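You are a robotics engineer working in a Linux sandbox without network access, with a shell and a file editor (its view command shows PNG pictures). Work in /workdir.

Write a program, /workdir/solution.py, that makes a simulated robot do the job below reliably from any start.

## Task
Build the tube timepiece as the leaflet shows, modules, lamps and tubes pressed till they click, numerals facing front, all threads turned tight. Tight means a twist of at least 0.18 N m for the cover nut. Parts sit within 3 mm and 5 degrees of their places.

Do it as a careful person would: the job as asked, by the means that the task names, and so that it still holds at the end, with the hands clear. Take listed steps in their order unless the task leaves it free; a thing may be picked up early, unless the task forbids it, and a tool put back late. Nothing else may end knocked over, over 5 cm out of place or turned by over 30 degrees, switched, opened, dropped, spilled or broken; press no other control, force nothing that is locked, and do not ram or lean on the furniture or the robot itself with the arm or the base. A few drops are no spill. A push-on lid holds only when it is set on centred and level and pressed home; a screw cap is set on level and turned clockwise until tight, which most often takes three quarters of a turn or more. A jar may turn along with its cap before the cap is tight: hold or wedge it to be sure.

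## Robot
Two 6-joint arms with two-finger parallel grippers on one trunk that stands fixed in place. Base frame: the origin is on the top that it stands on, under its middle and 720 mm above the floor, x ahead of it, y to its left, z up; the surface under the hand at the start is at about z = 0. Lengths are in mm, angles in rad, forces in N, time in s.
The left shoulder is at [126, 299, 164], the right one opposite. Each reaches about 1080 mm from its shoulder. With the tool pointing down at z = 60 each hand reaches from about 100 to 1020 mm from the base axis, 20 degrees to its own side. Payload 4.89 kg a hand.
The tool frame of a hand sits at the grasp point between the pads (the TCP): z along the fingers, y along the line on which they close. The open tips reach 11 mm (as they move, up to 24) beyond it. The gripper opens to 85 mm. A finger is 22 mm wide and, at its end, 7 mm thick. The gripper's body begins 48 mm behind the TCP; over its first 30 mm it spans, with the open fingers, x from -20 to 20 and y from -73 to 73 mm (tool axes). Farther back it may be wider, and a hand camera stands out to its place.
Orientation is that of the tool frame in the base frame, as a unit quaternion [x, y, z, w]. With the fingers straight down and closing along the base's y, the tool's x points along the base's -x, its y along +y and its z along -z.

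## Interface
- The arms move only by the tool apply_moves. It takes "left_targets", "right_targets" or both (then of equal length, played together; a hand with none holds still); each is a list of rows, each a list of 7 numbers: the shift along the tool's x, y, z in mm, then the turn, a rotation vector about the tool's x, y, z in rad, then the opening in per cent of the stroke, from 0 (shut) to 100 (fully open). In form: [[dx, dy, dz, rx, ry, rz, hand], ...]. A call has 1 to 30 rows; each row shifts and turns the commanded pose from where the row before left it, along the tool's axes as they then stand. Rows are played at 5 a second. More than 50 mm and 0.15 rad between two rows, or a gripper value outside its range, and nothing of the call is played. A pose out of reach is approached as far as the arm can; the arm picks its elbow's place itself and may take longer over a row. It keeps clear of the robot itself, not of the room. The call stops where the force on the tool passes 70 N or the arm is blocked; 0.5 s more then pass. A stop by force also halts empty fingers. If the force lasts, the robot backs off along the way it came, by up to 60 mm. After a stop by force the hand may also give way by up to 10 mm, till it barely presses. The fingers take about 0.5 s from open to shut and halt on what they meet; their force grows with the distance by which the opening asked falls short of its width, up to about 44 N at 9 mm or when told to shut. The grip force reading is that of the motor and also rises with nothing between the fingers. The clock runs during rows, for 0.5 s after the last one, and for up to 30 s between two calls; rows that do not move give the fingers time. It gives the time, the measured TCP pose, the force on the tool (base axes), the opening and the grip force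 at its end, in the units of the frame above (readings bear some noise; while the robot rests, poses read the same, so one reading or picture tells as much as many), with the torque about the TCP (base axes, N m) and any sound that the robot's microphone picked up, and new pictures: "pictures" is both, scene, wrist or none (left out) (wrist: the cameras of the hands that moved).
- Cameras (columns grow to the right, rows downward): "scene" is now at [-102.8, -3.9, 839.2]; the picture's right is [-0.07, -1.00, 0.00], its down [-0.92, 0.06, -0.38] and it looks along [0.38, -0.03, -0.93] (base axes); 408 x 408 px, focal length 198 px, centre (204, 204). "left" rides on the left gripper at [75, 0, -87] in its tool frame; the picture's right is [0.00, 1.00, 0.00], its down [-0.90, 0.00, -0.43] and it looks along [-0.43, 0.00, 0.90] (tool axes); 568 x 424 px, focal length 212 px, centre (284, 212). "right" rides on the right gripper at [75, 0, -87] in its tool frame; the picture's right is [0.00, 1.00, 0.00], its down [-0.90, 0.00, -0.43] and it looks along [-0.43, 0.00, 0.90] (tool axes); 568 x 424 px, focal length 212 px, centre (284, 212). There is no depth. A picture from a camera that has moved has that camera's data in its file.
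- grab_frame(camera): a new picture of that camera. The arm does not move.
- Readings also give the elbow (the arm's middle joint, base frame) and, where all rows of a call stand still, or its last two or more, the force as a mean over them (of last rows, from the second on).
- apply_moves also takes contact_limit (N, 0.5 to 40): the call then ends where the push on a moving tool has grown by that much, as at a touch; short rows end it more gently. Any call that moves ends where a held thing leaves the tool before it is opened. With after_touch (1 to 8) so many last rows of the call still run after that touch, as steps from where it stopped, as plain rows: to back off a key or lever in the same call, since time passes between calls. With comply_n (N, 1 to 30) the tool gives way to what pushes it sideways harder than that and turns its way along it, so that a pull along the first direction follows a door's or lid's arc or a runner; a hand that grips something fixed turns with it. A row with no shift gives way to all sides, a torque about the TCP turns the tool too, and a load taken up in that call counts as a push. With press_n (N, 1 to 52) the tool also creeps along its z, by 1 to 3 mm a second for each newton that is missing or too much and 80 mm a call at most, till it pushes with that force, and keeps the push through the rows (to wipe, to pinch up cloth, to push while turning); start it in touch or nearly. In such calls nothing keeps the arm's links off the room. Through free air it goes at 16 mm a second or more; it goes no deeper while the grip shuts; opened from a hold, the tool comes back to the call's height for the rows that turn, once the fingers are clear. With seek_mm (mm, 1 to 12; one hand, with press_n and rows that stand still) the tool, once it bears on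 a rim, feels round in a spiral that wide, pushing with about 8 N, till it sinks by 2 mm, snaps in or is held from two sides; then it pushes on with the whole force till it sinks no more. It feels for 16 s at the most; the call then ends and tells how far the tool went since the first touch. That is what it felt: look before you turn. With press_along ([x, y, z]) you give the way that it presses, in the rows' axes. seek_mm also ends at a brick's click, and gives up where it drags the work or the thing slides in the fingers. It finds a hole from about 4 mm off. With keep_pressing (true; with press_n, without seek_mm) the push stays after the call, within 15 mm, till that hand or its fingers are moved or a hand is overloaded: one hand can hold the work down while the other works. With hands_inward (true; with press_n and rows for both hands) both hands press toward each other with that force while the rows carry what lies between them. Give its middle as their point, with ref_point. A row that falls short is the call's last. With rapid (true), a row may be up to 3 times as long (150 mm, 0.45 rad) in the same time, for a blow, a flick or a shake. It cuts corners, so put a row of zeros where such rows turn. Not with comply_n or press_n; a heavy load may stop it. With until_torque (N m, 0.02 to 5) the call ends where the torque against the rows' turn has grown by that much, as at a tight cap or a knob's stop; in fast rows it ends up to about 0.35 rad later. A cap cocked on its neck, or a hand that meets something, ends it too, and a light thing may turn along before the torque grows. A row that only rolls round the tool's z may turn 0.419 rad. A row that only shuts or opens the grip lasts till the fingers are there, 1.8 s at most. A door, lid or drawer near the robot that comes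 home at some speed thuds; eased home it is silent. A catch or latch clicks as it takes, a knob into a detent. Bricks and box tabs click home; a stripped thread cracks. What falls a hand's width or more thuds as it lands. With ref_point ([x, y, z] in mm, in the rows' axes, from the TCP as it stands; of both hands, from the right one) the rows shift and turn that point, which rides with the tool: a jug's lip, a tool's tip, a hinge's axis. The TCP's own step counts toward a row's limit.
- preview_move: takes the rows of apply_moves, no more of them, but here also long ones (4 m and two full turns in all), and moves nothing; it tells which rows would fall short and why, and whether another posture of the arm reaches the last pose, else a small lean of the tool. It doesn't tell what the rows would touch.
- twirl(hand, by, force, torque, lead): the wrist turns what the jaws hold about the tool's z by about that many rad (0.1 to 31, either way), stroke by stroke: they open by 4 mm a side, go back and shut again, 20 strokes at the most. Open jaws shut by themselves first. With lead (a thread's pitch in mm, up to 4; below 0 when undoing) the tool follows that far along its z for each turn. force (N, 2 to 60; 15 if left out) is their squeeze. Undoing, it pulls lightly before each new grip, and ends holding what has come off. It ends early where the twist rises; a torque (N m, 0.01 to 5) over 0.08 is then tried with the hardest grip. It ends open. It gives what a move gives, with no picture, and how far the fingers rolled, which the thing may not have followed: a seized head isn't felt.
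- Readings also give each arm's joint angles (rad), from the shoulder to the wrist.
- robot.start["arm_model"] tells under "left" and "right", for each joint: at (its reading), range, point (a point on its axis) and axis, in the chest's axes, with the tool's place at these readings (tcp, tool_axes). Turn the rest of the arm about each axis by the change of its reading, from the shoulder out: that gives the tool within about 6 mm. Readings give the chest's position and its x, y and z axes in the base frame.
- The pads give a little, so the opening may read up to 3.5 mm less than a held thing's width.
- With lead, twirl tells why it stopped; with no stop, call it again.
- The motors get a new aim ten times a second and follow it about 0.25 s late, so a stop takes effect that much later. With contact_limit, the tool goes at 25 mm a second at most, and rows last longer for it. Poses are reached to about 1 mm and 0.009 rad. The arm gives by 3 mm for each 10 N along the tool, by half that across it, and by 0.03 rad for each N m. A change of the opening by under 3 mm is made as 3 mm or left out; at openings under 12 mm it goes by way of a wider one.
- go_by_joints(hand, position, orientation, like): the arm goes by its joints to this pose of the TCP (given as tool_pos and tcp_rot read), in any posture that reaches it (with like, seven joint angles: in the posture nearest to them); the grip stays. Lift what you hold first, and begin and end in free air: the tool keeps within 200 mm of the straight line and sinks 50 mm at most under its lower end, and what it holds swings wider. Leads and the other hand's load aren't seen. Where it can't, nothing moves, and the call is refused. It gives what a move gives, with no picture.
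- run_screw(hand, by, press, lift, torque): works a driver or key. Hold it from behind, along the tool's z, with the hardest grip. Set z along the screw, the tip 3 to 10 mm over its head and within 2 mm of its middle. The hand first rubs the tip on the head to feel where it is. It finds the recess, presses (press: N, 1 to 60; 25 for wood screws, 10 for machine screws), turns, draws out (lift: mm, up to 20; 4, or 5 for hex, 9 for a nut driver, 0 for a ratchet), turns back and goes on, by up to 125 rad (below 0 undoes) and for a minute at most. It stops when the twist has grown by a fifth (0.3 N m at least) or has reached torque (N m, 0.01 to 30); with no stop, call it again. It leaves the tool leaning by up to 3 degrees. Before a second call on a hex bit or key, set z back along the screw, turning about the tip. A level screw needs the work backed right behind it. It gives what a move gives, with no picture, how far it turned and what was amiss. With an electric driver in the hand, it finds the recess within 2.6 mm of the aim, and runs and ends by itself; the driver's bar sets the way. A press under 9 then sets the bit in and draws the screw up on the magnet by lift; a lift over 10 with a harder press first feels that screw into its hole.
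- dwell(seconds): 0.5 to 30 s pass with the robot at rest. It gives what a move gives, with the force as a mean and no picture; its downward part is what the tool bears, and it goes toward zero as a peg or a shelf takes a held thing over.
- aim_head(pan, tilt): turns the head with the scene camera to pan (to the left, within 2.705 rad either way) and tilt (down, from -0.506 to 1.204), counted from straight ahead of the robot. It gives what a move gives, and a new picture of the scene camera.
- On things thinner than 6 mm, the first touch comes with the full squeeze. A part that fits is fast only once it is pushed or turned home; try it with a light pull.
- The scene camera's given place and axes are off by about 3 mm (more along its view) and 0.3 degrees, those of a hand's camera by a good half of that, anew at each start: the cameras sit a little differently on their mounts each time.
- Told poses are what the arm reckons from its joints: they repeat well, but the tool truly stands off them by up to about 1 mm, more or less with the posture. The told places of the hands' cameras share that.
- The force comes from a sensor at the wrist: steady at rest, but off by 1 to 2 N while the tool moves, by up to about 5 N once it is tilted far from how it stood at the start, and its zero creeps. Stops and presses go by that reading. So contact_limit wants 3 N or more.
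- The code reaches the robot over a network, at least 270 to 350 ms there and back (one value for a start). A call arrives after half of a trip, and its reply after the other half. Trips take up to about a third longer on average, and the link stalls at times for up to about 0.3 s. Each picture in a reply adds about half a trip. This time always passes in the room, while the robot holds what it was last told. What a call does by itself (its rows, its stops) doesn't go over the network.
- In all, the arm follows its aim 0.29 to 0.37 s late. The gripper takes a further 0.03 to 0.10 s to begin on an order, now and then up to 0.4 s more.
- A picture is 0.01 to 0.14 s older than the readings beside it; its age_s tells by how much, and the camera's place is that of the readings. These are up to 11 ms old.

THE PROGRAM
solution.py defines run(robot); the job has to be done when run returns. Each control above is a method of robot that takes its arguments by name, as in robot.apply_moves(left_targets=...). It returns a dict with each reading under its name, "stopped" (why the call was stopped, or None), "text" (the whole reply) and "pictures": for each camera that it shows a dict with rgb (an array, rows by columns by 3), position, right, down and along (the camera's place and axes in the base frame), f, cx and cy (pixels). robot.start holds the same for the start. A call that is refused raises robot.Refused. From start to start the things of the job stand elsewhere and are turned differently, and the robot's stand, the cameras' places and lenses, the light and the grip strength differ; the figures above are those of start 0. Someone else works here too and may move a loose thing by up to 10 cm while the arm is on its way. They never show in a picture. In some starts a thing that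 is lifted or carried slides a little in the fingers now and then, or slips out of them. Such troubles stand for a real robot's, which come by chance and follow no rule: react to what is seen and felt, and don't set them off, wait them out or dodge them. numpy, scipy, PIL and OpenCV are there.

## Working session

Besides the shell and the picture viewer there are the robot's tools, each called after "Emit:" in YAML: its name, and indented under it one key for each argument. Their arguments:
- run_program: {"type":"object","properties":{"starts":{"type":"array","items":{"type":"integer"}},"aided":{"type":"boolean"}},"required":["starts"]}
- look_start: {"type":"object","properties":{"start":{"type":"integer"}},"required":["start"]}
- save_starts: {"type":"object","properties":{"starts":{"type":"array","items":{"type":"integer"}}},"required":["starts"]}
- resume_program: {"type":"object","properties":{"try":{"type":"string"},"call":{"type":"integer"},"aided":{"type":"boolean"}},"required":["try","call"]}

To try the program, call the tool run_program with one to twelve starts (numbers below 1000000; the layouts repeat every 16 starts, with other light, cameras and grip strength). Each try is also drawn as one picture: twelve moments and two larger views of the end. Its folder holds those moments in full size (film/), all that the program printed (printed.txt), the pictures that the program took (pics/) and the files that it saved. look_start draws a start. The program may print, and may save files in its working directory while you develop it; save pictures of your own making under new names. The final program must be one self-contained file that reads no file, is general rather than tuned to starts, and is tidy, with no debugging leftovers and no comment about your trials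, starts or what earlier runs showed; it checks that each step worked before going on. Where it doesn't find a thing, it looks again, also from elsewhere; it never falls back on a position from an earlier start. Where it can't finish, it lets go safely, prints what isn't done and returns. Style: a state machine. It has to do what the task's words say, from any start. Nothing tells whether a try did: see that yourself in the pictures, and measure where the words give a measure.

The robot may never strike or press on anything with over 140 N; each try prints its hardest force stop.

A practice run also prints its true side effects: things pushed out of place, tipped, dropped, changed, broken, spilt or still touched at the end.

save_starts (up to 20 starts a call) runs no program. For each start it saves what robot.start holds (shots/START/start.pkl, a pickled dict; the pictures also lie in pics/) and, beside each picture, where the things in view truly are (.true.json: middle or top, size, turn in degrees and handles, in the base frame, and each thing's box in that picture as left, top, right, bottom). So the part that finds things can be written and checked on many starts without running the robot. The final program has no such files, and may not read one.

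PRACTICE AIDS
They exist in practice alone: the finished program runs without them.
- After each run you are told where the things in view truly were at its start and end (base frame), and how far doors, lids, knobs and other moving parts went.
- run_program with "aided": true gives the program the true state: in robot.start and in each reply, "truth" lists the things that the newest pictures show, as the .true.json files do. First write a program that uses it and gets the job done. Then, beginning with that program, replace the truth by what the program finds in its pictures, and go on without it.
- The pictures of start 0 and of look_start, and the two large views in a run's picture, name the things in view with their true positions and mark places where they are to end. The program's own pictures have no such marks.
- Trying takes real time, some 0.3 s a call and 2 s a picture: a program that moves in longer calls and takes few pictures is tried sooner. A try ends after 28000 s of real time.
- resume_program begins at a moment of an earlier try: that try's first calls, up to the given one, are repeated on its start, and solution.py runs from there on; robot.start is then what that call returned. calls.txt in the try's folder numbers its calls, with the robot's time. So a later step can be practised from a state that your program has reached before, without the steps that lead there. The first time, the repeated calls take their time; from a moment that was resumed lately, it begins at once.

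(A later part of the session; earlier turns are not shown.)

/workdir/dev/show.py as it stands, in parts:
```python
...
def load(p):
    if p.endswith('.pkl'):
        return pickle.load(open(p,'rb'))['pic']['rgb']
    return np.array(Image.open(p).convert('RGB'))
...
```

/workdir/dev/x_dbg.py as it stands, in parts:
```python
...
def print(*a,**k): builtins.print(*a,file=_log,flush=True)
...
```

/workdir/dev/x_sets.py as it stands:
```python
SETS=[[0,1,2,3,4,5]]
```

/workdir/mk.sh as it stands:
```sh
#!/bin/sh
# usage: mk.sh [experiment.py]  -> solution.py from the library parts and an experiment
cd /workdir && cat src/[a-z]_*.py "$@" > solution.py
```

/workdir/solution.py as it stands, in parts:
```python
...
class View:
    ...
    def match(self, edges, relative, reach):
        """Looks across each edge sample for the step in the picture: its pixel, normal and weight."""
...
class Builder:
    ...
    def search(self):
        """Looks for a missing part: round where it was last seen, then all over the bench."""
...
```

```bash
cd /workdir; ls -la --time-style=full-iso . src | cut -c24-; ls dev bak; ls runs | sed 's/_.*//' | uniq -c | tail -8 | tr '\n' ' '; ls -la runs/049_start76 runs/049_start88 runs/048_start64 | head -30; wc -l solution.py src/*
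```

```text
ent   4096 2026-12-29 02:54:38.872050059 +0000 .
ot    4096 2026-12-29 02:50:09.536038699 +0000 ..
ent   4096 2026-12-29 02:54:32.352049784 +0000 bak
ent   4096 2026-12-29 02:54:38.872050059 +0000 dev
ent    147 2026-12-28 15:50:35.648731962 +0000 lg.sh
ent    151 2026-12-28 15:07:46.672456421 +0000 mk.sh
ent   4096 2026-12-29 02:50:08.484178288 +0000 pics
ent   4096 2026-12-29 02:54:32.352049784 +0000 runs
ent   4096 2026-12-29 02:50:19.868039135 +0000 shots
ent    368 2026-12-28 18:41:26.560997142 +0000 sm.sh
ent 125926 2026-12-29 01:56:56.555154505 +0000 solution.py
ent   4096 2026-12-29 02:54:32.352049784 +0000 src
ent   4096 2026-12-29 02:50:08.482899427 +0000 start0
ent   4096 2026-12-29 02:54:38.872050059 +0000 view



nt  4096 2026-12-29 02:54:32.352049784 +0000 .
nt  4096 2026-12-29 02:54:38.872050059 +0000 ..
nt  2251 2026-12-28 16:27:21.865522720 +0000 a_head.py
nt  4598 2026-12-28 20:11:11.200629952 +0000 b_arm.py
nt 10588 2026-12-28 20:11:11.202356013 +0000 c_space.py
nt  6153 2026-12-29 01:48:42.905689590 +0000 d_body.py
nt 14422 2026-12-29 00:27:59.499004388 +0000 e_see.py
nt  8793 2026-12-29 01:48:42.906072680 +0000 f_kit.py
nt 14907 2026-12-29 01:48:42.907186691 +0000 g_find.py
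nt  9137 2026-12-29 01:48:42.906488801 +0000 h_grasp.py
nt  6806 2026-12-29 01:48:42.905507410 +0000 i_chart.py
nt  8372 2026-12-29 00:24:49.243125587 +0000 j_cell.py
nt 32115 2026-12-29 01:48:42.906971851 +0000 k_build.py
bak:
c10a
c11
c7
c8
c9
src_28_1549

dev:
base.py
c1.py
c2.py
c3.py
c4.py
c5.py
c6.py
d1.py
d2.py
e1.py
e10.py
e11.py
e12.py
e13.py
e14.py
e15.py
e16.py
e17.py
e18.py
e19.py
e2.py
e20.py
e21.py
e22.py
e23.py
e3.py
e30.py
e31.py
e32.py
e4.py
e5.py
e6.py
e7.py
e8.py
e9.py
ed.py
f1.py
g1.py
g2.py
g3.py
g4.py
g5.py
geo.py
gfit.py
h1.py
h2.py
h3.py
h4.py
h5.py
k1.py
kin0.py
layouts.py
lib.py
m1.py
oldprims.py
p1.py
p2.py
p3.py
p4.py
p5.py
prevfit.py
rs.py
s1.py
shots.py
show.py
t1.py
t2.py
t3.py
t4.py
t5.py
t6.py
t7.py
t8.py
truth.py
v1.py
v2.py
v3.py
v4.py
v5.py
v6.py
v7.py
v8.py
v9.py
vs.py
x_body.py
x_dbg.py
x_rig.py
      1 042       1 043       1 044      10 045       8 046      12 047      12 048      10 049 runs/048_start64:
total 8
drwxr-xr-x   2 agent agent 4096 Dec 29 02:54 .
drwxr-xr-x 139 agent agent 4096 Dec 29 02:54 ..

runs/049_start76:
total 8
drwxr-xr-x   2 agent agent 4096 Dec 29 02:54 .
drwxr-xr-x 139 agent agent 4096 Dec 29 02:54 ..

runs/049_start88:
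total 8
drwxr-xr-x   2 agent agent 4096 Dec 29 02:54 .
drwxr-xr-x 139 agent agent 4096 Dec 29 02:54 ..
  2453 solution.py
    77 src/a_head.py
    85 src/b_arm.py
   214 src/c_space.py
   151 src/d_body.py
   275 src/e_see.py
   176 src/f_kit.py
   239 src/g_find.py
   175 src/h_grasp.py
   126 src/i_chart.py
   162 src/j_cell.py
   655 src/k_build.py
  4788 total
```

```bash
cd /workdir; for r in 040 041 045 046 047 048 049; do echo -n "$r: $(cat runs/${r}_*/log.txt 2>/dev/null | wc -l) lines, $(ls runs/${r}_*/*.pkl 2>/dev/null | wc -l) pkl; "; done; echo; ls shots | wc -l; ls shots/0 2>/dev/null | head -4; du -sh runs shots; df -h . | tail -1
python3 - <<'E'
import glob
s=open('/workdir/solution.py').read()
base=''.join(open(f).read() for f in sorted(glob.glob('/workdir/src/[a-z]_*.py')))
dbg=open('/workdir/dev/x_dbg.py').read()
print(s.startswith(base), s[len(base):].startswith(dbg))
rest=s[len(base)+len(dbg):]
i=rest.rindex('SETS=[[')
open('/workdir/dev/x_drop.py','w').write(rest[:i]); open('/workdir/dev/x_sets.py','w').write(rest[i:])
print(len(rest))
E
cat > lg2.sh <<'E'
#!/bin/sh
# usage: lg2.sh RUNDIR FROM COUNT [width]
sed -n "$2,\$p" /workdir/runs/$1/log.txt | grep -v "^   shot\|  host \|^\[review\|^\[recover\|^\[search\|  weight\|  lag\|  off \|^\[take" | head -$3 | sed 's/ t [0-9.]* call \([0-9]*\) cpu [0-9.]*/ \1/; s/^ *//' | cut -c1-${4:-130}
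E
chmod +x lg2.sh
cat > dev/ds.py <<'E'
import sys,glob,re
from collections import Counter
bad_only=len(sys.argv)>2
tot=Counter()
for d in sorted(glob.glob('/workdir/runs/%s_start*'%sys.argv[1])):
    L=open(d+'/log.txt').read().split('\n'); cur=None
    for i,l in enumerate(L):
        m=re.search(r'DROP (.*) at (.*)',l)
        if m: cur=dict(kind=m[1].split()[0],at=m[2],line=i+1,rest=None,tr=Counter(),det=0)
        elif cur:
            if 'UNCHARTED' in l and not cur['rest']: cur['rest']=re.sub(r'\.0|[ ]','',l.split('[',1)[1])[:52]
            elif l.startswith('[plan_detour'): cur['det']+=1
            elif l.startswith('[check') and 'not on its seat' not in L[i+1] or l.startswith('GIVEUP'):
                ok=l[0]=='['; tot[cur['kind'],ok]+=1
                if not ok or (cur['tr'] and not bad_only): print(d.split('start')[1],'L%d'%cur['line'],cur['kind'],'OK' if ok else 'FAIL',cur['rest'],'det',cur['det'],'; '.join('%dx %s'%(n,t) for t,n in cur['tr'].most_common(3)))
                cur=None
            elif l and l[0] not in ' [': cur['tr'][re.sub(r'the (left|right) |the ','',l)[:48]]+=1
    if 'Traceback' in '\n'.join(L): print(d[-2:],'CRASH')
print(' '.join('%s%s:%d'%(k[:5],'+' if ok else '-',n) for (k,ok),n in sorted(tot.items())))
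E
cat > dev/ms.py <<'E'
import sys,glob,re
for d in sorted(glob.glob('/workdir/runs/%s_start*'%sys.argv[1])):
    L=open(d+'/log.txt').read().split('\n'); cur=None; pl=''
    for i,l in enumerate(L):
        m=re.search(r'DROP (.*) at (.*)',l)
        if m and re.search(sys.argv[2],m[1]): cur=[d.split('start')[1],'L%d'%(i+1),m[1][:4]]
        elif cur:
            if l.startswith('[locate]'):
                m=re.search(r' t(\d+) m',l); cur.append('t'+m[1] if m else 't?')
            elif re.match(r'\[plan',l):
                m=re.search(r'cost (\d+) lean (\d+/\d+) open (\d+)',l); pl=(l[6] if l[5]=='_' else 'p')+(m[2] if m else '')
            elif l.startswith('[take'): cur.append(pl)
            elif l.startswith('take:'): cur.append('X' if 'met' in l else 'N')
            elif l.startswith('GIVEUP') or (l.startswith('[check') and 'not on its seat' not in L[i+1]):
                print(' '.join(cur)[:int(sys.argv[3]) if len(sys.argv)>3 else 150], 'OK' if l[0]=='[' else 'FAIL'); cur=None
E
cat > dev/r.py <<'E'
import pickle,sys,numpy as np
f=open('/workdir/runs/'+sys.argv[1]+'/raw.pkl','rb'); a,b=int(sys.argv[2]),int(sys.argv[3])
while True:
    try: c,n,k,r=pickle.load(f)
    except EOFError: break
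    if a<=c<=b:
        h=([x for x in('left','right') if x+'_targets' in k or k.get('hand')==x]+['right'])[0]
        rows=k.get(h+'_targets',[])
        print(c,n,len(rows),np.round(rows[0],1) if rows else '',{x:y for x,y in k.items() if x in('contact_limit','press_n')},r.get(h+'_tool_pos'),r.get(h+'_ft_force'),r.get(h+'_finger_gap'),'|',r['text'].split('time_s')[0][:int(sys.argv[4]) if len(sys.argv)>4 else 150].replace('\n',' '))
E
cat sm.sh; cat dev/x_dbg.py
```

```text
040: 25403 lines, 1307 pkl; 041: 0 lines, 0 pkl; 045: 4787 lines, 1171 pkl; 046: 4559 lines, 1072 pkl; 047: 0 lines, 0 pkl; 048: 0 lines, 0 pkl; 049: 0 lines, 0 pkl; 
16
pics
start.pkl
3.3G	runs
45M	shots
/dev/vda        252G  4.8G   77G   6% /
True True
1984
#!/bin/sh
# usage: sm.sh RUN -> troubles of each start
for d in /workdir/runs/$1_start*; do
echo "== $(basename $d) checks $(grep -c '^\[check' $d/log.txt) $(grep '^\[' $d/log.txt | tail -1 | cut -c1-40) real $(stat -c %y $d/log.txt | cut -c12-16)"
grep -v "^ \|^\[\|lens\|^right_\|^left_\|^chest\|^head" $d/log.txt | cut -c1-${2:-130} | uniq -c | head -${3:-14}
done


import pickle, time, traceback
np.set_printoptions(precision=2, suppress=True, linewidth=200)
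import builtins
_log=open('log.txt','w')
def print(*a,**k): builtins.print(*a,file=_log,flush=True)
def pack(solids): return [(s.frame,s.half,s.radius) for s in solids]
_shoot=Cell.shoot; _count=[0]; _last=[None]
def shoot(self):
    shot=_shoot(self); a=self.arm; c=self.chart
    pickle.dump(dict(hand=shot.hand,pic=shot.picture,blockers=pack(shot.blockers),aim=a.aim,measured=a.measured,truth=_truth[0],gap=a.gap,lenses=self.lenses,taken=_builder[0].taken,pinch=_builder[0].grasp and _builder[0].grasp.pinch.point,bench=(c.bench.far,c.bench.left),things=[(t.kind.name,t.frame,t.merit,t.seated) for t in c.things],load=c.load and c.things.index(c.load),held=c.held,t=a.reply['time_s']),open('s%03d.pkl'%_count[0],'wb'))
    print('   shot',_count[0],shot.hand,'t',a.reply['time_s'],a.aim[:3,3],'yaw %.0f lean %.0f'%(yaw_of(a.aim@DOWN),lean_of(a.aim@DOWN)),flush=True); _count[0]+=1
    if _truth[0] and c.load:
        F=a.measured@_builder[0].taken; mid=carry(F,c.load.kind.middle); name=_names[c.load.kind]
        T=sorted([t for t in _truth[0] if t['name']==name],key=lambda t:np.linalg.norm(t['centre']-mid))
        if T: t=T[0]; print('      TRUE',name,'off(tool)',((t['centre']-mid)@a.measured[:3,:3]).round(1),'dyaw %.0f'%wrap(t['yaw']-yaw_of(F)),'tilt %s/%.0f'%(t['tilt'],lean_of(F)))
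        else: print('      TRUE none')
    return shot
Cell.shoot=shoot
_states=open('states.pkl','wb'); _raw=open('raw.pkl','wb')
_KINDS={k.name:k for k in list(globals().values()) if isinstance(k,Kind)}
def _plain(o,memo):
    if isinstance(o,Kind): return ('#kind',o.name)
    if isinstance(o,Spy): return ('#robot',)
    if type(o).__name__ in ('Builder','Cell','Arm','Chart','Bench','Thing','Grasp','Pinch'):
        if id(o) in memo: return ('#ref',id(o))
        memo[id(o)]=1
        return ('#obj',id(o),type(o).__name__,{k:_plain(v,memo) for k,v in vars(o).items()})
    if isinstance(o,dict): return {k:_plain(v,memo) for k,v in o.items() if k not in('pictures','truth','text','arm_model')}
    if isinstance(o,(list,tuple)): return type(o)(_plain(v,memo) for v in o)
    return o
def _revive(o,memo,robot):
    if isinstance(o,tuple) and o and isinstance(o[0],str) and o[0][0]=='#':
        if o[0]=='#kind': return _KINDS[o[1]]
        if o[0]=='#robot': return robot
        if o[0]=='#ref': return memo[o[1]]
        r=memo[o[1]]=object.__new__(globals()[o[2]]); r.__dict__.update({k:_revive(v,memo,robot) for k,v in o[3].items()}); return r
    if isinstance(o,dict): return {k:_revive(v,memo,robot) for k,v in o.items()}
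    if isinstance(o,(list,tuple)): return type(o)(_revive(v,memo,robot) for v in o)
    return o
def _trace(name):
    f=getattr(Builder,name)
    def g(self):
        t0=time.process_time()
        pickle.dump((_calls[0],name,_plain(self,{})),_states); _states.flush()
        if 'STOP' in globals() and STOP(self,name): print('STOP'); self.open=[]; return None
        try: return f(self)
        finally:
            th=self.thing; x=''
            if name in('survey',): x='; '.join('%s %s y%.0f t%.0f m%.2f'%(t.kind.name[:8],t.frame[:3,3].round(),yaw_of(t.frame),lean_of(t.frame),t.merit) for t in self.chart.things)
            if name in('locate','read_tube'): x='%s %s y%.0f t%.0f m%.2f'%(th.kind.name,th.frame[:3,3],yaw_of(th.frame),lean_of(th.frame),th.merit)
            if name[:4]=='plan' and self.grasp and self.open: G=self.grasp; x='%s seat %s cost %.0f lean %.0f/%.0f open %.0f'%(G.hand,self.seat,G.cost,lean_of(th.frame@inverse(G.held)@DOWN),lean_of(self.place@inverse(G.held)@DOWN),G.opening)
            if name not in('choose','bring','align','set_in','release','press_home','fetch','face_front'): print('['+name+']','t',self.arm.reply['time_s'],'call',_calls[0],'cpu %.1f'%(time.process_time()-t0),x)
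    g.__name__=name; setattr(Builder,name,g)
for _n in 'prepare survey choose search locate read_tube plan plan_detour plan_turn plan_rough plan_anew fetch take back_out bring align press_board set_down set_in press_home face_front screw release check recover review lay_aside stand_up'.split(): _trace(_n)
_calls=[0]; _truth=[None]; _builder=[None]
_names={SUPPLY:'supply module',CONTROLLER:'controller module',TIMEKEEPER:'timekeeper module',SPACER:'cover spacer',COVER:'clock cover',NUT:'cover nut',LAMP:'dot lamp',TUBE:'digit tube'}
class Spy:
    def __init__(s,r): s.r=r; s.start=r.start; s.Refused=r.Refused
    def __getattr__(s,n):
        def f(**k):
            _calls[0]+=1
            try: rep=getattr(s.r,n)(**k); t=rep['text']
            except s.Refused as e:
                pickle.dump((_calls[0],n,k,{'text':'REFUSED %s'%e}),_raw); print('      ! REFUSED',n,_calls[0],e); raise
            pickle.dump((_calls[0],n,k,{a:b for a,b in rep.items() if a not in('pictures','truth')}),_raw); _raw.flush()
            if n!='preview_move' and (rep.get('stopped') and 'force on the tool changed' not in rep['stopped'] or 'heard' in t): print('      !',n,_calls[0],rep.get('stopped'),re.findall(r'heard: (.*)',t))
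            if k.get('pictures') and rep.get('truth'): _truth[0]=rep['truth']['things'] if isinstance(rep['truth'],dict) and 'things' in rep['truth'] else rep['truth']
            return rep
        return f
def run(robot):
    _builder[0]=Builder(Spy(robot))
    try:
        if 'SNAP' in globals():
            call,name,plain=pickle.loads(__import__('base64').b64decode(SNAP)); b=_builder[0]=_revive(plain,{},Spy(robot)); _calls[0]=call
            if 'patch' in globals(): name=patch(b) or name
            b.prepare,first=(lambda: (b.__dict__.pop('prepare'),getattr(b,name))[1]),None
        _builder[0].run()
    except Exception: print(traceback.format_exc()[-2500:]); builtins.print(traceback.format_exc()[-200:])
```

```bash
cd /workdir; echo 'SETS=[[0]]' > dev/x_sets.py; ./mk.sh dev/x_dbg.py dev/x_drop.py dev/x_sets.py; rm -rf runs/0[0-3]* runs/040*; du -sh runs
```

```text
1.7G	runs
```

Emit:
run_program:
  starts: [78,79,82,90]
  aided: true

```text
start 78: the program ran to its end; ended at 340 s after 164 calls; force stops 0; side effects: none; picture: runs/050_start78/film.png
truly, at the start (base frame, mm): clock plinth middle [195.0, 20.0, 26.0], turned -49.0 degrees; cover spacer middle [297.0, -150.0, 6.0], turned 85.0 degrees; cover spacer middle [279.0, -225.0, 6.0], turned -149.0 degrees; clock cover middle [375.0, 70.0, 14.0], turned -85.0 degrees; supply module middle [336.0, -449.0, 10.0], turned -116.0 degrees; controller module middle [405.0, -268.0, 16.0], turned -90.0 degrees; timekeeper module middle [385.0, -93.0, 9.0], turned -175.0 degrees; cover nut middle [344.0, -203.0, 8.0], turned -36.0 degrees; digit tube middle [284.0, 413.0, 39.0], turned -90.0 degrees; digit tube middle [336.0, 413.0, 39.0], turned -55.0 degrees; digit tube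 middle [284.0, 363.0, 39.0], turned -110.0 degrees; digit tube middle [336.0, 363.0, 39.0], turned -80.0 degrees; digit tube middle [284.0, 313.0, 39.0], turned -130.0 degrees; digit tube middle [336.0, 313.0, 39.0], turned -75.0 degrees; dot lamp middle [284.0, 263.0, 29.0], turned -90.0 degrees; dot lamp middle [336.0, 263.0, 29.0], turned -90.0 degrees
truly, at the end (base frame, mm): clock plinth middle [195.0, 20.0, 26.0], turned -49.0 degrees; cover spacer middle [297.0, -150.0, 6.0], turned 85.0 degrees; cover spacer middle [279.0, -225.0, 6.0], turned -149.0 degrees; clock cover middle [375.0, 70.0, 14.0], turned -84.0 degrees; supply module middle [164.0, 92.0, 39.0], turned -49.0 degrees; controller module middle [405.0, -268.0, 16.0], turned -90.0 degrees; timekeeper module middle [385.0, -93.0, 9.0], turned -175.0 degrees; cover nut middle [344.0, -203.0, 8.0], turned -36.0 degrees; cover nut middle [115.0, -148.0, 8.0], turned -62.0 degrees; digit tube middle [284.0, 413.0, 39.0], turned -90.0 degrees; digit tube middle [336.0, 413.0, 39.0], turned -55.0 degrees; digit tube middle [284.0, 363.0, 39.0], turned -110.0 degrees; digit tube middle [336.0, 363.0, 39.0], turned -80.0 degrees; digit tube middle [284.0, 313.0, 39.0], turned -130.0 degrees; digit tube middle [336.0, 313.0, 39.0], turned -75.0 degrees; dot lamp middle [284.0, 263.0, 29.0], turned -90.0 degrees

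start 79: the program ran to its end; ended at 338 s after 162 calls; force stops 0; side effects: none; picture: runs/050_start79/film.png
truly, at the start (base frame, mm): clock plinth middle [186.0, -70.0, 26.0], turned -74.0 degrees; clock cover middle [336.0, 17.0, 14.0], turned -80.0 degrees; controller module middle [331.0, -317.0, 16.0], turned -98.0 degrees; timekeeper module middle [341.0, -240.0, 16.0], turned -98.0 degrees; digit tube middle [282.0, 349.0, 39.0], turned -85.0 degrees; digit tube middle [257.0, 306.0, 39.0], turned -110.0 degrees; leaflet middle [508.0, -99.0, 133.0], turned -91.0 degrees; leaflet middle [491.0, 345.0, 133.0], turned 90.0 degrees; hood nut middle [675.0, 114.0, 125.0], turned 90.0 degrees; cover rest middle [336.0, 17.0, 6.0], turned -80.0 degrees; inlet hood middle [675.0, 180.0, 127.0], turned 90.0 degrees; fleece cassette middle [675.0, 180.0, 100.0], turned 90.0 degrees; new cassette middle [675.0, 180.0, 80.0], turned 90.0 degrees; clogged cassette middle [675.0, -45.0, 10.0], turned 90.0 degrees; hood nut middle [675.0, 246.0, 125.0], turned 90.0 degrees; carbon cassette middle [675.0, 180.0, 60.0], turned 90.0 degrees
truly, at the end (base frame, mm): clock plinth middle [185.0, -71.0, 26.0], turned -74.0 degrees; cover spacer middle [212.0, -288.0, 6.0], turned 10.0 degrees; clock cover middle [336.0, 17.0, 14.0], turned -80.0 degrees; supply module middle [188.0, 8.0, 39.0], turned -75.0 degrees; controller module middle [331.0, -317.0, 16.0], turned -98.0 degrees; timekeeper module middle [341.0, -240.0, 16.0], turned -98.0 degrees; cover nut middle [143.0, -272.0, 8.0], turned -164.0 degrees; digit tube middle [282.0, 349.0, 39.0], turned -85.0 degrees; digit tube middle [257.0, 306.0, 39.0], turned -110.0 degrees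; digit tube middle [232.0, 263.0, 39.0], turned -105.0 degrees; dot lamp middle [162.0, 245.0, 29.0], turned -120.0 degrees; dot lamp middle [207.0, 219.0, 29.0], turned -120.0 degrees

start 82: the program ran to its end; ended at 281 s after 135 calls; force stops 0; side effects: none; picture: runs/050_start82/film.png
truly, at the start (base frame, mm): clock plinth middle [166.0, 194.0, 26.0], turned -34.0 degrees; cover spacer middle [275.0, 38.0, 6.0], turned 17.0 degrees; clock cover middle [369.0, 299.0, 14.0], turned -98.0 degrees; supply module middle [371.0, -239.0, 10.0], turned -2.0 degrees; controller module middle [385.0, -62.0, 16.0], turned -96.0 degrees; timekeeper module middle [393.0, 16.0, 16.0], turned -96.0 degrees; cover nut middle [338.0, 91.0, 8.0], turned 15.0 degrees; digit tube middle [241.0, 574.0, 39.0], turned -90.0 degrees; digit tube middle [293.0, 574.0, 39.0], turned -55.0 degrees; digit tube middle [241.0, 524.0, 39.0], turned -110.0 degrees; digit tube middle [293.0, 524.0, 39.0], turned -80.0 degrees; digit tube middle [241.0, 474.0, 39.0], turned -130.0 degrees; digit tube middle [293.0, 474.0, 39.0], turned -75.0 degrees; dot lamp middle [241.0, 424.0, 29.0], turned -90.0 degrees; dot lamp middle [293.0, 424.0, 29.0], turned -90.0 degrees; leaflet middle [539.0, 150.0, 133.0], turned -90.0 degrees
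truly, at the end (base frame, mm): clock plinth middle [166.0, 194.0, 26.0], turned -34.0 degrees; cover spacer middle [197.0, -188.0, 6.0], turned -64.0 degrees; cover spacer middle [275.0, 38.0, 6.0], turned 17.0 degrees; clock cover middle [369.0, 299.0, 14.0], turned -98.0 degrees; supply module middle [117.0, 256.0, 39.0], turned -34.0 degrees; controller module middle [387.0, -62.0, 16.0], turned -96.0 degrees; timekeeper module middle [394.0, 16.0, 16.0], turned -96.0 degrees; cover nut middle [265.0, -6.0, 8.0], turned 139.0 degrees; cover nut middle [338.0, 91.0, 8.0], turned 15.0 degrees; digit tube middle [241.0, 574.0, 39.0], turned -90.0 degrees; digit tube middle [293.0, 574.0, 39.0], turned -55.0 degrees; digit tube middle [241.0, 524.0, 39.0], turned -110.0 degrees; digit tube middle [241.0, 474.0, 39.0], turned -130.0 degrees

start 90: the program ran to its end; ended at 560 s after 237 calls; force stops 0; side effects: none; picture: runs/050_start90/film.png
truly, at the start (base frame, mm): clock plinth middle [174.0, 244.0, 26.0], turned 7.0 degrees; cover spacer middle [246.0, 517.0, 6.0], turned 153.0 degrees; cover spacer middle [141.0, 485.0, 6.0], turned 94.0 degrees; clock cover middle [331.0, 553.0, 14.0], turned -83.0 degrees; supply module middle [355.0, 112.0, 17.0], turned -90.0 degrees; controller module middle [355.0, 182.0, 16.0], turned -90.0 degrees; timekeeper module middle [355.0, 260.0, 16.0], turned -90.0 degrees; cover nut middle [179.0, 445.0, 8.0], turned 152.0 degrees; cover nut middle [36.0, 105.0, 8.0], turned -36.0 degrees; digit tube middle [201.0, 836.0, 39.0], turned -115.0 degrees; digit tube middle [248.0, 814.0, 39.0], turned -80.0 degrees; digit tube middle [179.0, 791.0, 39.0], turned -135.0 degrees; digit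 tube middle [226.0, 769.0, 39.0], turned -105.0 degrees; digit tube middle [158.0, 746.0, 39.0], turned -155.0 degrees; digit tube middle [205.0, 724.0, 39.0], turned -100.0 degrees; dot lamp middle [137.0, 701.0, 29.0], turned -115.0 degrees
truly, at the end (base frame, mm): clock plinth middle [174.0, 243.0, 26.0], turned 8.0 degrees; cover spacer middle [141.0, 485.0, 6.0], turned 94.0 degrees; clock cover middle [331.0, 553.0, 14.0], turned -83.0 degrees; supply module middle [96.0, 257.0, 39.0], turned 8.0 degrees; controller module middle [355.0, 182.0, 16.0], turned -90.0 degrees; timekeeper module middle [355.0, 260.0, 16.0], turned -90.0 degrees; cover nut middle [179.0, 445.0, 8.0], turned 152.0 degrees; cover nut middle [36.0, 105.0, 8.0], turned -36.0 degrees; digit tube middle [201.0, 836.0, 39.0], turned -115.0 degrees; digit tube middle [248.0, 814.0, 39.0], turned -80.0 degrees; digit tube middle [179.0, 791.0, 39.0], turned -135.0 degrees; digit tube middle [226.0, 769.0, 39.0], turned -105.0 degrees; digit tube middle [158.0, 746.0, 39.0], turned -155.0 degrees; digit tube middle [205.0, 724.0, 39.0], turned -100.0 degrees
```

```bash
cd /workdir; python3 - <<'E'
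import re,glob
for f in sorted(glob.glob('src/*.py')):
    L=open(f).read().split('\n')
    for i,l in enumerate(L):
        if ("print('  " in l or "'lens'" in l or 'DEBUG' in l) and not l.endswith('#D'):
            L[i]=l+'  #D'
    open(f,'w').write('\n'.join(L))
E
cat > mk.sh <<'E'
#!/bin/sh
# usage: mk.sh [experiment.py]  -> solution.py from the library parts and an experiment; alone, without the #D lines
cd /workdir
if [ $# = 0 ]; then cat src/[a-z]_*.py | grep -v '#D$' > solution.py; else cat src/[a-z]_*.py "$@" > solution.py; fi
python3 -c "import ast;ast.parse(open('solution.py').read())"
E
./mk.sh; grep -n "print" solution.py | cut -c1-140; awk 'length>120{print FILENAME": "FNR": "length}' solution.py; grep -n -B2 -A2 "^DEBUG" src/g_find.py | cut -c1-100; ./mk.sh dev/x_dbg.py
```

```text
1499:                    print(f'the {thing.kind.name} is no longer where it was')
1645:                print(f'{trouble}; trying another place to look from')
1745:            print('Not done:', ', '.join(SEATS[seat][0].name for seat in self.open))
1751:            print(f'{state.__name__}: {trouble}')
solution.py: 883: 121
solution.py: 926: 130
solution.py: 1096: 122
solution.py: 1890: 121
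solution.py: 1947: 121
237-    if DEBUG: print('      mark %.2f at %d'%(peak.max(),yaw_of(frame)+angles[peak.argmax()]))  #
238-    return frame @ turn(Z, angles[peak.argmax()]) if peak.max() > 0.22 else None
239:DEBUG=True  #D
```

Emit:
run_program:
  starts: [96,98,99,100,101,103,104,105,106,107,110,111]
  aided: true

```text
start 96: the program ran to its end; ended at 1381 s after 715 calls; force stops 0; side effects: none; picture: runs/051_start96/film.png
truly, at the start (base frame, mm): clock plinth middle [188.0, 87.0, 26.0], turned -124.0 degrees; cover spacer middle [312.0, -278.0, 6.0], turned 169.0 degrees; cover spacer middle [289.0, -324.0, 6.0], turned -17.0 degrees; clock cover middle [374.0, 40.0, 14.0], turned -92.0 degrees; controller module middle [405.0, -255.0, 16.0], turned -92.0 degrees; timekeeper module middle [408.0, -178.0, 16.0], turned -92.0 degrees; cover nut middle [310.0, -215.0, 8.0], turned 75.0 degrees; digit tube middle [307.0, 423.0, 39.0], turned -91.0 degrees; digit tube middle [359.0, 422.0, 39.0], turned -56.0 degrees; digit tube middle [306.0, 373.0, 39.0], turned -111.0 degrees; digit tube middle [358.0, 372.0, 39.0], turned -81.0 degrees; digit tube middle [305.0, 323.0, 39.0], turned -131.0 degrees; digit tube middle [357.0, 322.0, 39.0], turned -76.0 degrees; dot lamp middle [304.0, 273.0, 29.0], turned -91.0 degrees; dot lamp middle [356.0, 272.0, 29.0], turned -91.0 degrees; leaflet middle [539.0, -50.0, 133.0], turned -90.0 degrees
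truly, at the end (base frame, mm): clock plinth middle [189.0, 85.0, 26.0], turned -124.0 degrees; cover spacer middle [240.0, 195.0, 34.0], turned 153.0 degrees; cover spacer middle [106.0, -4.0, 34.0], turned 103.0 degrees; clock cover middle [174.0, 96.0, 42.0], turned 56.0 degrees; supply module middle [251.0, 134.0, 39.0], turned -124.0 degrees; controller module middle [209.0, 72.0, 38.0], turned -124.0 degrees; cover nut middle [279.0, -218.0, 8.0], turned 137.0 degrees

start 98: the program ran to its end; ended at 737 s after 364 calls; force stops 0; side effects: none; picture: runs/051_start98/film.png
truly, at the start (base frame, mm): clock plinth middle [166.0, 194.0, 26.0], turned -34.0 degrees; cover spacer middle [197.0, -188.0, 6.0], turned -64.0 degrees; cover spacer middle [275.0, 38.0, 6.0], turned 17.0 degrees; clock cover middle [369.0, 299.0, 14.0], turned -98.0 degrees; supply module middle [371.0, -239.0, 10.0], turned -2.0 degrees; controller module middle [385.0, -62.0, 16.0], turned -96.0 degrees; timekeeper module middle [393.0, 16.0, 16.0], turned -96.0 degrees; cover nut middle [265.0, -6.0, 8.0], turned 139.0 degrees; cover nut middle [338.0, 91.0, 8.0], turned 15.0 degrees; digit tube middle [241.0, 574.0, 39.0], turned -90.0 degrees; digit tube middle [293.0, 574.0, 39.0], turned -55.0 degrees; digit tube middle [241.0, 524.0, 39.0], turned -110.0 degrees; digit tube middle [293.0, 524.0, 39.0], turned -80.0 degrees; digit tube middle [241.0, 474.0, 39.0], turned -130.0 degrees; digit tube middle [293.0, 474.0, 39.0], turned -75.0 degrees; dot lamp middle [241.0, 424.0, 29.0], turned -90.0 degrees
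truly, at the end (base frame, mm): clock plinth middle [166.0, 194.0, 26.0], turned -34.0 degrees; cover spacer middle [197.0, -188.0, 6.0], turned -64.0 degrees; clock cover middle [369.0, 299.0, 14.0], turned -98.0 degrees; supply module middle [334.0, -191.0, 9.0], turned 19.0 degrees; digit tube middle [241.0, 524.0, 39.0], turned -110.0 degrees

start 99: the program ran to its end; ended at 1571 s after 758 calls; force stops 0; side effects: none; picture: runs/051_start99/film.png
truly, at the start (base frame, mm): clock plinth middle [220.0, 118.0, 26.0], turned 112.0 degrees; cover spacer middle [263.0, -60.0, 6.0], turned -37.0 degrees; clock cover middle [384.0, 94.0, 14.0], turned -98.0 degrees; supply module middle [405.0, -288.0, 17.0], turned -90.0 degrees; controller module middle [405.0, -218.0, 16.0], turned -90.0 degrees; timekeeper module middle [405.0, -140.0, 16.0], turned -90.0 degrees; cover nut middle [268.0, -101.0, 8.0], turned -23.0 degrees; cover nut middle [351.0, -192.0, 8.0], turned 67.0 degrees; digit tube middle [294.0, 445.0, 39.0], turned -74.0 degrees; digit tube middle [343.0, 460.0, 39.0], turned -39.0 degrees; digit tube middle [308.0, 397.0, 39.0], turned -94.0 degrees; digit tube middle [358.0, 412.0, 39.0], turned -64.0 degrees; digit tube middle [322.0, 349.0, 39.0], turned -114.0 degrees; digit tube middle [372.0, 364.0, 39.0], turned -59.0 degrees; dot lamp middle [336.0, 302.0, 29.0], turned -74.0 degrees; dot lamp middle [386.0, 316.0, 29.0], turned -74.0 degrees
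truly, at the end (base frame, mm): clock plinth middle [220.0, 119.0, 26.0], turned 111.0 degrees; clock cover middle [238.0, 125.0, 42.0], turned -69.0 degrees; supply module middle [225.0, 40.0, 39.0], turned 111.0 degrees; controller module middle [198.0, 110.0, 38.0], turned 111.0 degrees; timekeeper module middle [172.0, 175.0, 38.0], turned 111.0 degrees; cover nut middle [194.0, 237.0, 51.0], turned 161.0 degrees; digit tube middle [215.0, 183.0, 62.0], turned 111.0 degrees; digit tube middle [233.0, 138.0, 62.0], turned 112.0 degrees; digit tube middle [206.0, 207.0, 62.0], turned 112.0 degrees

start 100: the program ran to its end; ended at 2978 s after 1485 calls; force stops 1, the hardest at 70 N; side effects: none; picture: runs/051_start100/film.png
truly, at the start (base frame, mm): clock plinth middle [184.0, 4.0, 26.0], turned 60.0 degrees; cover spacer middle [298.0, -177.0, 6.0], turned -66.0 degrees; cover spacer middle [259.0, -175.0, 6.0], turned -162.0 degrees; clock cover middle [386.0, 38.0, 14.0], turned -96.0 degrees; supply module middle [404.0, -346.0, 17.0], turned -90.0 degrees; controller module middle [404.0, -276.0, 16.0], turned -90.0 degrees; timekeeper module middle [404.0, -198.0, 16.0], turned -90.0 degrees; cover nut middle [334.0, -294.0, 8.0], turned -115.0 degrees; digit tube middle [310.0, 377.0, 39.0], turned -112.0 degrees; digit tube middle [358.0, 358.0, 39.0], turned -77.0 degrees; digit tube middle [292.0, 331.0, 39.0], turned -132.0 degrees; digit tube middle [340.0, 312.0, 39.0], turned -102.0 degrees; digit tube middle [273.0, 284.0, 39.0], turned -152.0 degrees; digit tube middle [322.0, 265.0, 39.0], turned -97.0 degrees; dot lamp middle [255.0, 238.0, 29.0], turned -112.0 degrees; dot lamp middle [308.0, 186.0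, 6.0], turned -100.0 degrees
truly, at the end (base frame, mm): clock plinth middle [200.0, 28.0, 26.0], turned 41.0 degrees; clock cover middle [213.0, 14.0, 42.0], turned 41.0 degrees; supply module middle [128.0, -3.0, 39.0], turned 41.0 degrees; controller module middle [184.0, 46.0, 42.0], turned 40.0 degrees; timekeeper module middle [237.0, 92.0, 38.0], turned 42.0 degrees; cover nut middle [122.0, -66.0, 51.0], turned -147.0 degrees; cover nut middle [303.0, 93.0, 51.0], turned -66.0 degrees; digit tube middle [147.0, -44.0, 62.0], turned 41.0 degrees; digit tube middle [222.0, 22.0, 63.0], turned 35.0 degrees; digit tube middle [245.0, -121.0, 9.0], turned 64.0 degrees; digit tube middle [166.0, -27.0, 62.0], turned 42.0 degrees; digit tube middle [279.0, 72.0, 62.0], turned 42.0 degrees; digit tube middle [203.0, 5.0, 62.0], turned 42.0 degrees; dot lamp middle [184.0, -11.0, 52.0], turned 51.0 degrees; dot lamp middle [241.0, 38.0, 52.0], turned 93.0 degrees

start 101: the program ran to its end; ended at 1489 s after 763 calls; force stops 0; side effects: none; picture: runs/051_start101/film.png
truly, at the start (base frame, mm): clock plinth middle [130.0, -135.0, 26.0], turned 7.0 degrees; clock cover middle [402.0, 20.0, 14.0], turned -90.0 degrees; supply module middle [335.0, -345.0, 17.0], turned -114.0 degrees; hood nut middle [725.0, 296.0, 125.0], turned 90.0 degrees; leaflet middle [541.0, 395.0, 133.0], turned 90.0 degrees; inlet hood middle [725.0, 230.0, 127.0], turned 90.0 degrees; fleece cassette middle [725.0, 230.0, 100.0], turned 90.0 degrees; leaflet middle [551.0, -46.0, 133.0], turned -87.0 degrees; whale rib middle [825.0, -194.0, 50.0], turned 90.0 degrees; new cassette middle [725.0, 230.0, 80.0], turned 90.0 degrees; whale rib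 middle [825.0, -230.0, 37.0], turned 90.0 degrees; whale rib middle [825.0, -302.0, 46.0], turned 90.0 degrees; yellow scrap tray middle [725.0, 470.0, 13.0], turned 90.0 degrees; carbon cassette middle [725.0, 230.0, 60.0], turned 90.0 degrees; hood nut middle [725.0, 164.0, 125.0], turned 90.0 degrees; whale rib middle [825.0, -266.0, 23.0], turned 90.0 degrees
truly, at the end (base frame, mm): clock plinth middle [129.0, -135.0, 26.0], turned 6.0 degrees; clock cover middle [132.0, -154.0, 42.0], turned -173.0 degrees; supply module middle [52.0, -120.0, 39.0], turned 6.0 degrees; controller module middle [127.0, -111.0, 38.0], turned 6.0 degrees; digit tube middle [193.0, -147.0, 62.0], turned 8.0 degrees; digit tube middle [219.0, -144.0, 62.0], turned 7.0 degrees; digit tube middle [144.0, -153.0, 62.0], turned 8.0 degrees; digit tube middle [44.0, -164.0, 62.0], turned 6.0 degrees; digit tube middle [70.0, -161.0, 62.0], turned 7.0 degrees; dot lamp middle [168.0, -150.0, 52.0], turned 144.0 degrees

start 103: the program ran to its end; ended at 1478 s after 765 calls; force stops 0; side effects: none; picture: runs/051_start103/film.png
truly, at the start (base frame, mm): clock plinth middle [201.0, 44.0, 26.0], turned -40.0 degrees; cover spacer middle [367.0, -415.0, 6.0], turned 85.0 degrees; clock cover middle [398.0, 58.0, 14.0], turned -90.0 degrees; supply module middle [387.0, -346.0, 17.0], turned -83.0 degrees; controller module middle [379.0, -277.0, 16.0], turned -83.0 degrees; timekeeper module middle [371.0, -199.0, 16.0], turned -83.0 degrees; digit tube middle [342.0, 384.0, 39.0], turned -98.0 degrees; digit tube middle [394.0, 377.0, 39.0], turned -63.0 degrees; digit tube middle [335.0, 334.0, 39.0], turned -118.0 degrees; digit tube middle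 [387.0, 327.0, 39.0], turned -88.0 degrees; digit tube middle [328.0, 285.0, 39.0], turned -138.0 degrees; digit tube middle [380.0, 278.0, 39.0], turned -83.0 degrees; dot lamp middle [321.0, 235.0, 29.0], turned -98.0 degrees; dot lamp middle [373.0, 228.0, 29.0], turned -98.0 degrees; leaflet middle [553.0, -45.0, 133.0], turned -88.0 degrees; leaflet middle [541.0, 395.0, 133.0], turned 90.0 degrees
truly, at the end (base frame, mm): clock plinth middle [200.0, 42.0, 26.0], turned -42.0 degrees; clock cover middle [188.0, 28.0, 42.0], turned -42.0 degrees; supply module middle [161.0, 111.0, 39.0], turned -42.0 degrees; controller module middle [216.0, 60.0, 38.0], turned -41.0 degrees; cover nut middle [99.0, 109.0, 51.0], turned 24.0 degrees; digit tube middle [178.0, 37.0, 62.0], turned -43.0 degrees; digit tube middle [142.0, 70.0, 62.0], turned -42.0 degrees; digit tube middle [122.0, 88.0, 62.0], turned -43.0 degrees; digit tube middle [197.0, 20.0, 62.0], turned -41.0 degrees; dot lamp middle [160.0, 54.0, 52.0], turned -24.0 degrees

start 104: the program ran to its end; ended at 1146 s after 479 calls; force stops 0; side effects: none; picture: runs/051_start104/film.png
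truly, at the start (base frame, mm): clock plinth middle [142.0, 33.0, 26.0], turned 102.0 degrees; clock cover middle [332.0, 13.0, 14.0], turned -87.0 degrees; controller module middle [348.0, -360.0, 16.0], turned -86.0 degrees; timekeeper module middle [320.0, -234.0, 8.0], turned -134.0 degrees; digit tube middle [279.0, 373.0, 39.0], turned -85.0 degrees; digit tube middle [331.0, 378.0, 39.0], turned -50.0 degrees; digit tube middle [284.0, 323.0, 39.0], turned -105.0 degrees; digit tube middle [335.0, 328.0, 39.0], turned -75.0 degrees; digit tube middle [288.0, 273.0, 39.0], turned -125.0 degrees; digit tube middle [340.0, 278.0, 39.0], turned -70.0 degrees; dot lamp middle [293.0, 224.0, 29.0], turned -85.0 degrees; dot lamp middle [344.0, 228.0, 29.0], turned -85.0 degrees; leaflet middle [489.0, -100.0, 133.0], turned -90.0 degrees; hood nut middle [675.0, 114.0, 125.0], turned 90.0 degrees; inlet hood middle [675.0, 180.0, 127.0], turned 90.0 degrees; cover rest middle [332.0, 13.0, 6.0], turned -87.0 degrees
truly, at the end (base frame, mm): clock plinth middle [142.0, 33.0, 26.0], turned 102.0 degrees; cover spacer middle [189.0, -518.0, 6.0], turned -159.0 degrees; clock cover middle [332.0, 13.0, 14.0], turned -87.0 degrees; supply module middle [134.0, -45.0, 39.0], turned 101.0 degrees; controller module middle [119.0, 29.0, 38.0], turned 102.0 degrees; timekeeper module middle [105.0, 97.0, 38.0], turned 102.0 degrees; cover nut middle [271.0, -322.0, 8.0], turned 87.0 degrees; cover nut middle [148.0, -372.0, 8.0], turned 102.0 degrees

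start 105: the program ran to its end; ended at 1819 s after 908 calls; force stops 0; side effects: none; picture: runs/051_start105/film.png
truly, at the start (base frame, mm): clock plinth middle [171.0, -100.0, 26.0], turned 63.0 degrees; clock cover middle [402.0, 20.0, 14.0], turned -90.0 degrees; supply module middle [405.0, -338.0, 17.0], turned -90.0 degrees; controller module middle [405.0, -268.0, 16.0], turned -90.0 degrees; timekeeper module middle [405.0, -190.0, 16.0], turned -90.0 degrees; cover nut middle [349.0, -331.0, 8.0], turned -14.0 degrees; digit tube middle [237.0, 307.0, 39.0], turned -73.0 degrees; digit tube middle [287.0, 322.0, 39.0], turned -38.0 degrees; digit tube middle [252.0, 259.0, 39.0], turned -93.0 degrees; digit tube middle [301.0, 274.0, 39.0], turned -63.0 degrees; digit tube middle [266.0, 211.0, 39.0], turned -113.0 degrees; digit tube middle [316.0, 226.0, 39.0], turned -58.0 degrees; hood nut middle [725.0, 296.0, 125.0], turned 90.0 degrees; leaflet middle [541.0, 395.0, 133.0], turned 90.0 degrees; leaflet middle [539.0, -50.0, 133.0], turned -90.0 degrees; inlet hood middle [725.0, 230.0, 127.0], turned 90.0 degrees
truly, at the end (base frame, mm): clock plinth middle [172.0, -98.0, 26.0], turned 61.0 degrees; clock cover middle [189.0, -107.0, 42.0], turned 61.0 degrees; supply module middle [114.0, -152.0, 39.0], turned 61.0 degrees; controller module middle [151.0, -86.0, 38.0], turned 61.0 degrees; timekeeper module middle [185.0, -25.0, 38.0], turned 61.0 degrees; cover nut middle [131.0, -212.0, 51.0], turned -22.0 degrees; cover nut middle [246.0, -2.0, 51.0], turned 14.0 degrees; digit tube middle [146.0, -184.0, 62.0], turned 61.0 degrees; digit tube middle [218.0, -53.0, 62.0], turned 62.0 degrees; digit tube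 middle [231.0, -30.0, 62.0], turned 62.0 degrees; digit tube middle [159.0, -162.0, 62.0], turned 61.0 degrees; digit tube middle [182.0, -119.0, 62.0], turned 62.0 degrees; digit tube middle [195.0, -96.0, 62.0], turned 63.0 degrees; dot lamp middle [206.0, -74.0, 52.0], turned -132.0 degrees

start 106: the program ran to its end; ended at 841 s after 425 calls; force stops 0; side effects: tc controller is still touched; picture: runs/051_start106/film.png
truly, at the start (base frame, mm): clock plinth middle [174.0, 244.0, 26.0], turned 7.0 degrees; cover spacer middle [246.0, 517.0, 6.0], turned 153.0 degrees; clock cover middle [331.0, 553.0, 14.0], turned -83.0 degrees; supply module middle [355.0, 112.0, 17.0], turned -90.0 degrees; controller module middle [355.0, 182.0, 16.0], turned -90.0 degrees; timekeeper module middle [355.0, 260.0, 16.0], turned -90.0 degrees; digit tube middle [201.0, 836.0, 39.0], turned -115.0 degrees; digit tube middle [248.0, 814.0, 39.0], turned -80.0 degrees; digit tube middle [179.0, 791.0, 39.0], turned -135.0 degrees; digit tube middle [226.0, 769.0, 39.0], turned -105.0 degrees; digit tube middle [158.0, 746.0, 39.0], turned -155.0 degrees; digit tube middle [205.0, 724.0, 39.0], turned -100.0 degrees; dot lamp middle [184.0, 679.0, 29.0], turned -115.0 degrees; leaflet middle [491.0, -40.0, 133.0], turned 90.0 degrees; leaflet middle [491.0, 845.0, 133.0], turned 90.0 degrees; whale spine middle [655.0, -14.0, 64.0], turned 90.0 degrees
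truly, at the end (base frame, mm): clock plinth middle [164.0, 250.0, 26.0], turned 7.0 degrees; cover spacer middle [246.0, 517.0, 6.0], turned 153.0 degrees; clock cover middle [331.0, 553.0, 14.0], turned -83.0 degrees; supply module middle [87.0, 264.0, 39.0], turned 8.0 degrees; controller module middle [-88.0, -223.0, 1193.0], turned 1.0 degrees; timekeeper module middle [368.0, 254.0, 16.0], turned -88.0 degrees; digit tube middle [179.0, 791.0, 39.0], turned -135.0 degrees; digit tube middle [158.0, 746.0, 39.0], turned -155.0 degrees

start 107: the program ran to its end; ended at 1698 s after 864 calls; force stops 0; side effects: none; picture: runs/051_start107/film.png
truly, at the start (base frame, mm): clock plinth middle [191.0, 155.0, 26.0], turned 77.0 degrees; cover spacer middle [339.0, -219.0, 6.0], turned 66.0 degrees; clock cover middle [352.0, -6.0, 14.0], turned -112.0 degrees; supply module middle [407.0, -372.0, 17.0], turned -89.0 degrees; controller module middle [407.0, -302.0, 16.0], turned -89.0 degrees; timekeeper module middle [406.0, -224.0, 16.0], turned -89.0 degrees; cover nut middle [311.0, -327.0, 8.0], turned 86.0 degrees; digit tube middle [310.0, 405.0, 39.0], turned -84.0 degrees; digit tube middle [361.0, 410.0, 39.0], turned -49.0 degrees; digit tube middle [315.0, 355.0, 39.0], turned -104.0 degrees; digit tube middle [367.0, 361.0, 39.0], turned -74.0 degrees; digit tube middle [321.0, 305.0, 39.0], turned -124.0 degrees; digit tube middle [373.0, 311.0, 39.0], turned -69.0 degrees; dot lamp middle [327.0, 256.0, 29.0], turned -84.0 degrees; dot lamp middle [326.0, 161.0, 6.0], turned -133.0 degrees; leaflet middle [539.0, -50.0, 133.0], turned -90.0 degrees
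truly, at the end (base frame, mm): clock plinth middle [192.0, 154.0, 26.0], turned 76.0 degrees; clock cover middle [211.0, 150.0, 42.0], turned 76.0 degrees; supply module middle [151.0, 87.0, 39.0], turned 76.0 degrees; controller module middle [169.0, 160.0, 38.0], turned 77.0 degrees; timekeeper module middle [185.0, 228.0, 38.0], turned 76.0 degrees; cover nut middle [239.0, 266.0, 51.0], turned 179.0 degrees; digit tube middle [231.0, 235.0, 62.0], turned 77.0 degrees; digit tube middle [214.0, 162.0, 62.0], turned 78.0 degrees; digit tube middle [207.0, 137.0, 62.0], turned 78.0 degrees; digit tube middle [225.0, 210.0, 62.0], turned 77.0 degrees; dot lamp middle [219.0, 186.0, 52.0], turned -136.0 degrees

start 110: the program ran to its end; ended at 1547 s after 751 calls; force stops 0; side effects: none; picture: runs/051_start110/film.png
truly, at the start (base frame, mm): clock plinth middle [195.0, 20.0, 26.0], turned -49.0 degrees; cover spacer middle [297.0, -150.0, 6.0], turned 85.0 degrees; cover spacer middle [279.0, -225.0, 6.0], turned -149.0 degrees; clock cover middle [375.0, 70.0, 14.0], turned -85.0 degrees; supply module middle [336.0, -449.0, 10.0], turned -116.0 degrees; controller module middle [405.0, -268.0, 16.0], turned -90.0 degrees; timekeeper module middle [385.0, -93.0, 9.0], turned -175.0 degrees; cover nut middle [344.0, -203.0, 8.0], turned -36.0 degrees; cover nut middle [115.0, -148.0, 8.0], turned -62.0 degrees; digit tube middle [284.0, 413.0, 39.0], turned -90.0 degrees; digit tube middle [336.0, 413.0, 39.0], turned -55.0 degrees; digit tube middle [284.0, 363.0, 39.0], turned -110.0 degrees; digit tube middle [336.0, 363.0, 39.0], turned -80.0 degrees; digit tube middle [284.0, 313.0, 39.0], turned -130.0 degrees; digit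 tube middle [336.0, 313.0, 39.0], turned -75.0 degrees; dot lamp middle [284.0, 263.0, 29.0], turned -90.0 degrees
truly, at the end (base frame, mm): clock plinth middle [197.0, 21.0, 26.0], turned -49.0 degrees; cover spacer middle [104.0, 99.0, 34.0], turned -93.0 degrees; clock cover middle [182.0, 9.0, 42.0], turned 131.0 degrees; supply module middle [166.0, 93.0, 39.0], turned -50.0 degrees; controller module middle [215.0, 37.0, 38.0], turned -49.0 degrees; timekeeper module middle [261.0, -16.0, 38.0], turned -49.0 degrees; cover nut middle [262.0, -82.0, 51.0], turned -53.0 degrees; cover nut middle [104.0, 99.0, 51.0], turned -60.0 degrees; digit tube middle [174.0, 18.0, 62.0], turned -49.0 degrees; digit tube middle [224.0, -38.0, 62.0], turned -48.0 degrees; digit tube middle [241.0, -58.0, 62.0], turned -48.0 degrees; digit tube middle [191.0, -1.0, 62.0], turned -49.0 degrees; digit tube middle [125.0, 75.0, 62.0], turned -48.0 degrees; digit tube middle [142.0, 55.0, 62.0], turned -48.0 degrees; dot lamp middle [207.0, -20.0, 52.0], turned 101.0 degrees; dot lamp middle [158.0, 37.0, 52.0], turned -18.0 degrees

start 111: the program ran to its end; ended at 826 s after 391 calls; force stops 0; side effects: none; picture: runs/051_start111/film.png
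truly, at the start (base frame, mm): clock plinth middle [186.0, -70.0, 26.0], turned -74.0 degrees; clock cover middle [336.0, 17.0, 14.0], turned -80.0 degrees; controller module middle [331.0, -317.0, 16.0], turned -98.0 degrees; timekeeper module middle [341.0, -240.0, 16.0], turned -98.0 degrees; digit tube middle [237.0, 375.0, 39.0], turned -120.0 degrees; digit tube middle [282.0, 349.0, 39.0], turned -85.0 degrees; digit tube middle [257.0, 306.0, 39.0], turned -110.0 degrees; digit tube middle [232.0, 263.0, 39.0], turned -105.0 degrees; hood nut middle [675.0, 114.0, 125.0], turned 90.0 degrees; leaflet middle [508.0, -99.0, 133.0], turned -91.0 degrees; leaflet middle [491.0, 345.0, 133.0], turned 90.0 degrees; inlet hood middle [675.0, 180.0, 127.0], turned 90.0 degrees; fleece cassette middle [675.0, 180.0, 100.0], turned 90.0 degrees; new cassette middle [675.0, 180.0, 80.0], turned 90.0 degrees; clogged cassette middle [675.0, -45.0, 10.0], turned 90.0 degrees; carbon cassette middle [675.0, 180.0, 60.0], turned 90.0 degrees
truly, at the end (base frame, mm): clock plinth middle [186.0, -70.0, 26.0], turned -74.0 degrees; cover spacer middle [201.0, -190.0, 34.0], turned -170.0 degrees; clock cover middle [168.0, -75.0, 42.0], turned -74.0 degrees; supply module middle [188.0, 9.0, 39.0], turned -74.0 degrees; controller module middle [209.0, -63.0, 38.0], turned -73.0 degrees; timekeeper module middle [228.0, -130.0, 38.0], turned -73.0 degrees; cover nut middle [231.0, -496.0, 8.0], turned -104.0 degrees
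```

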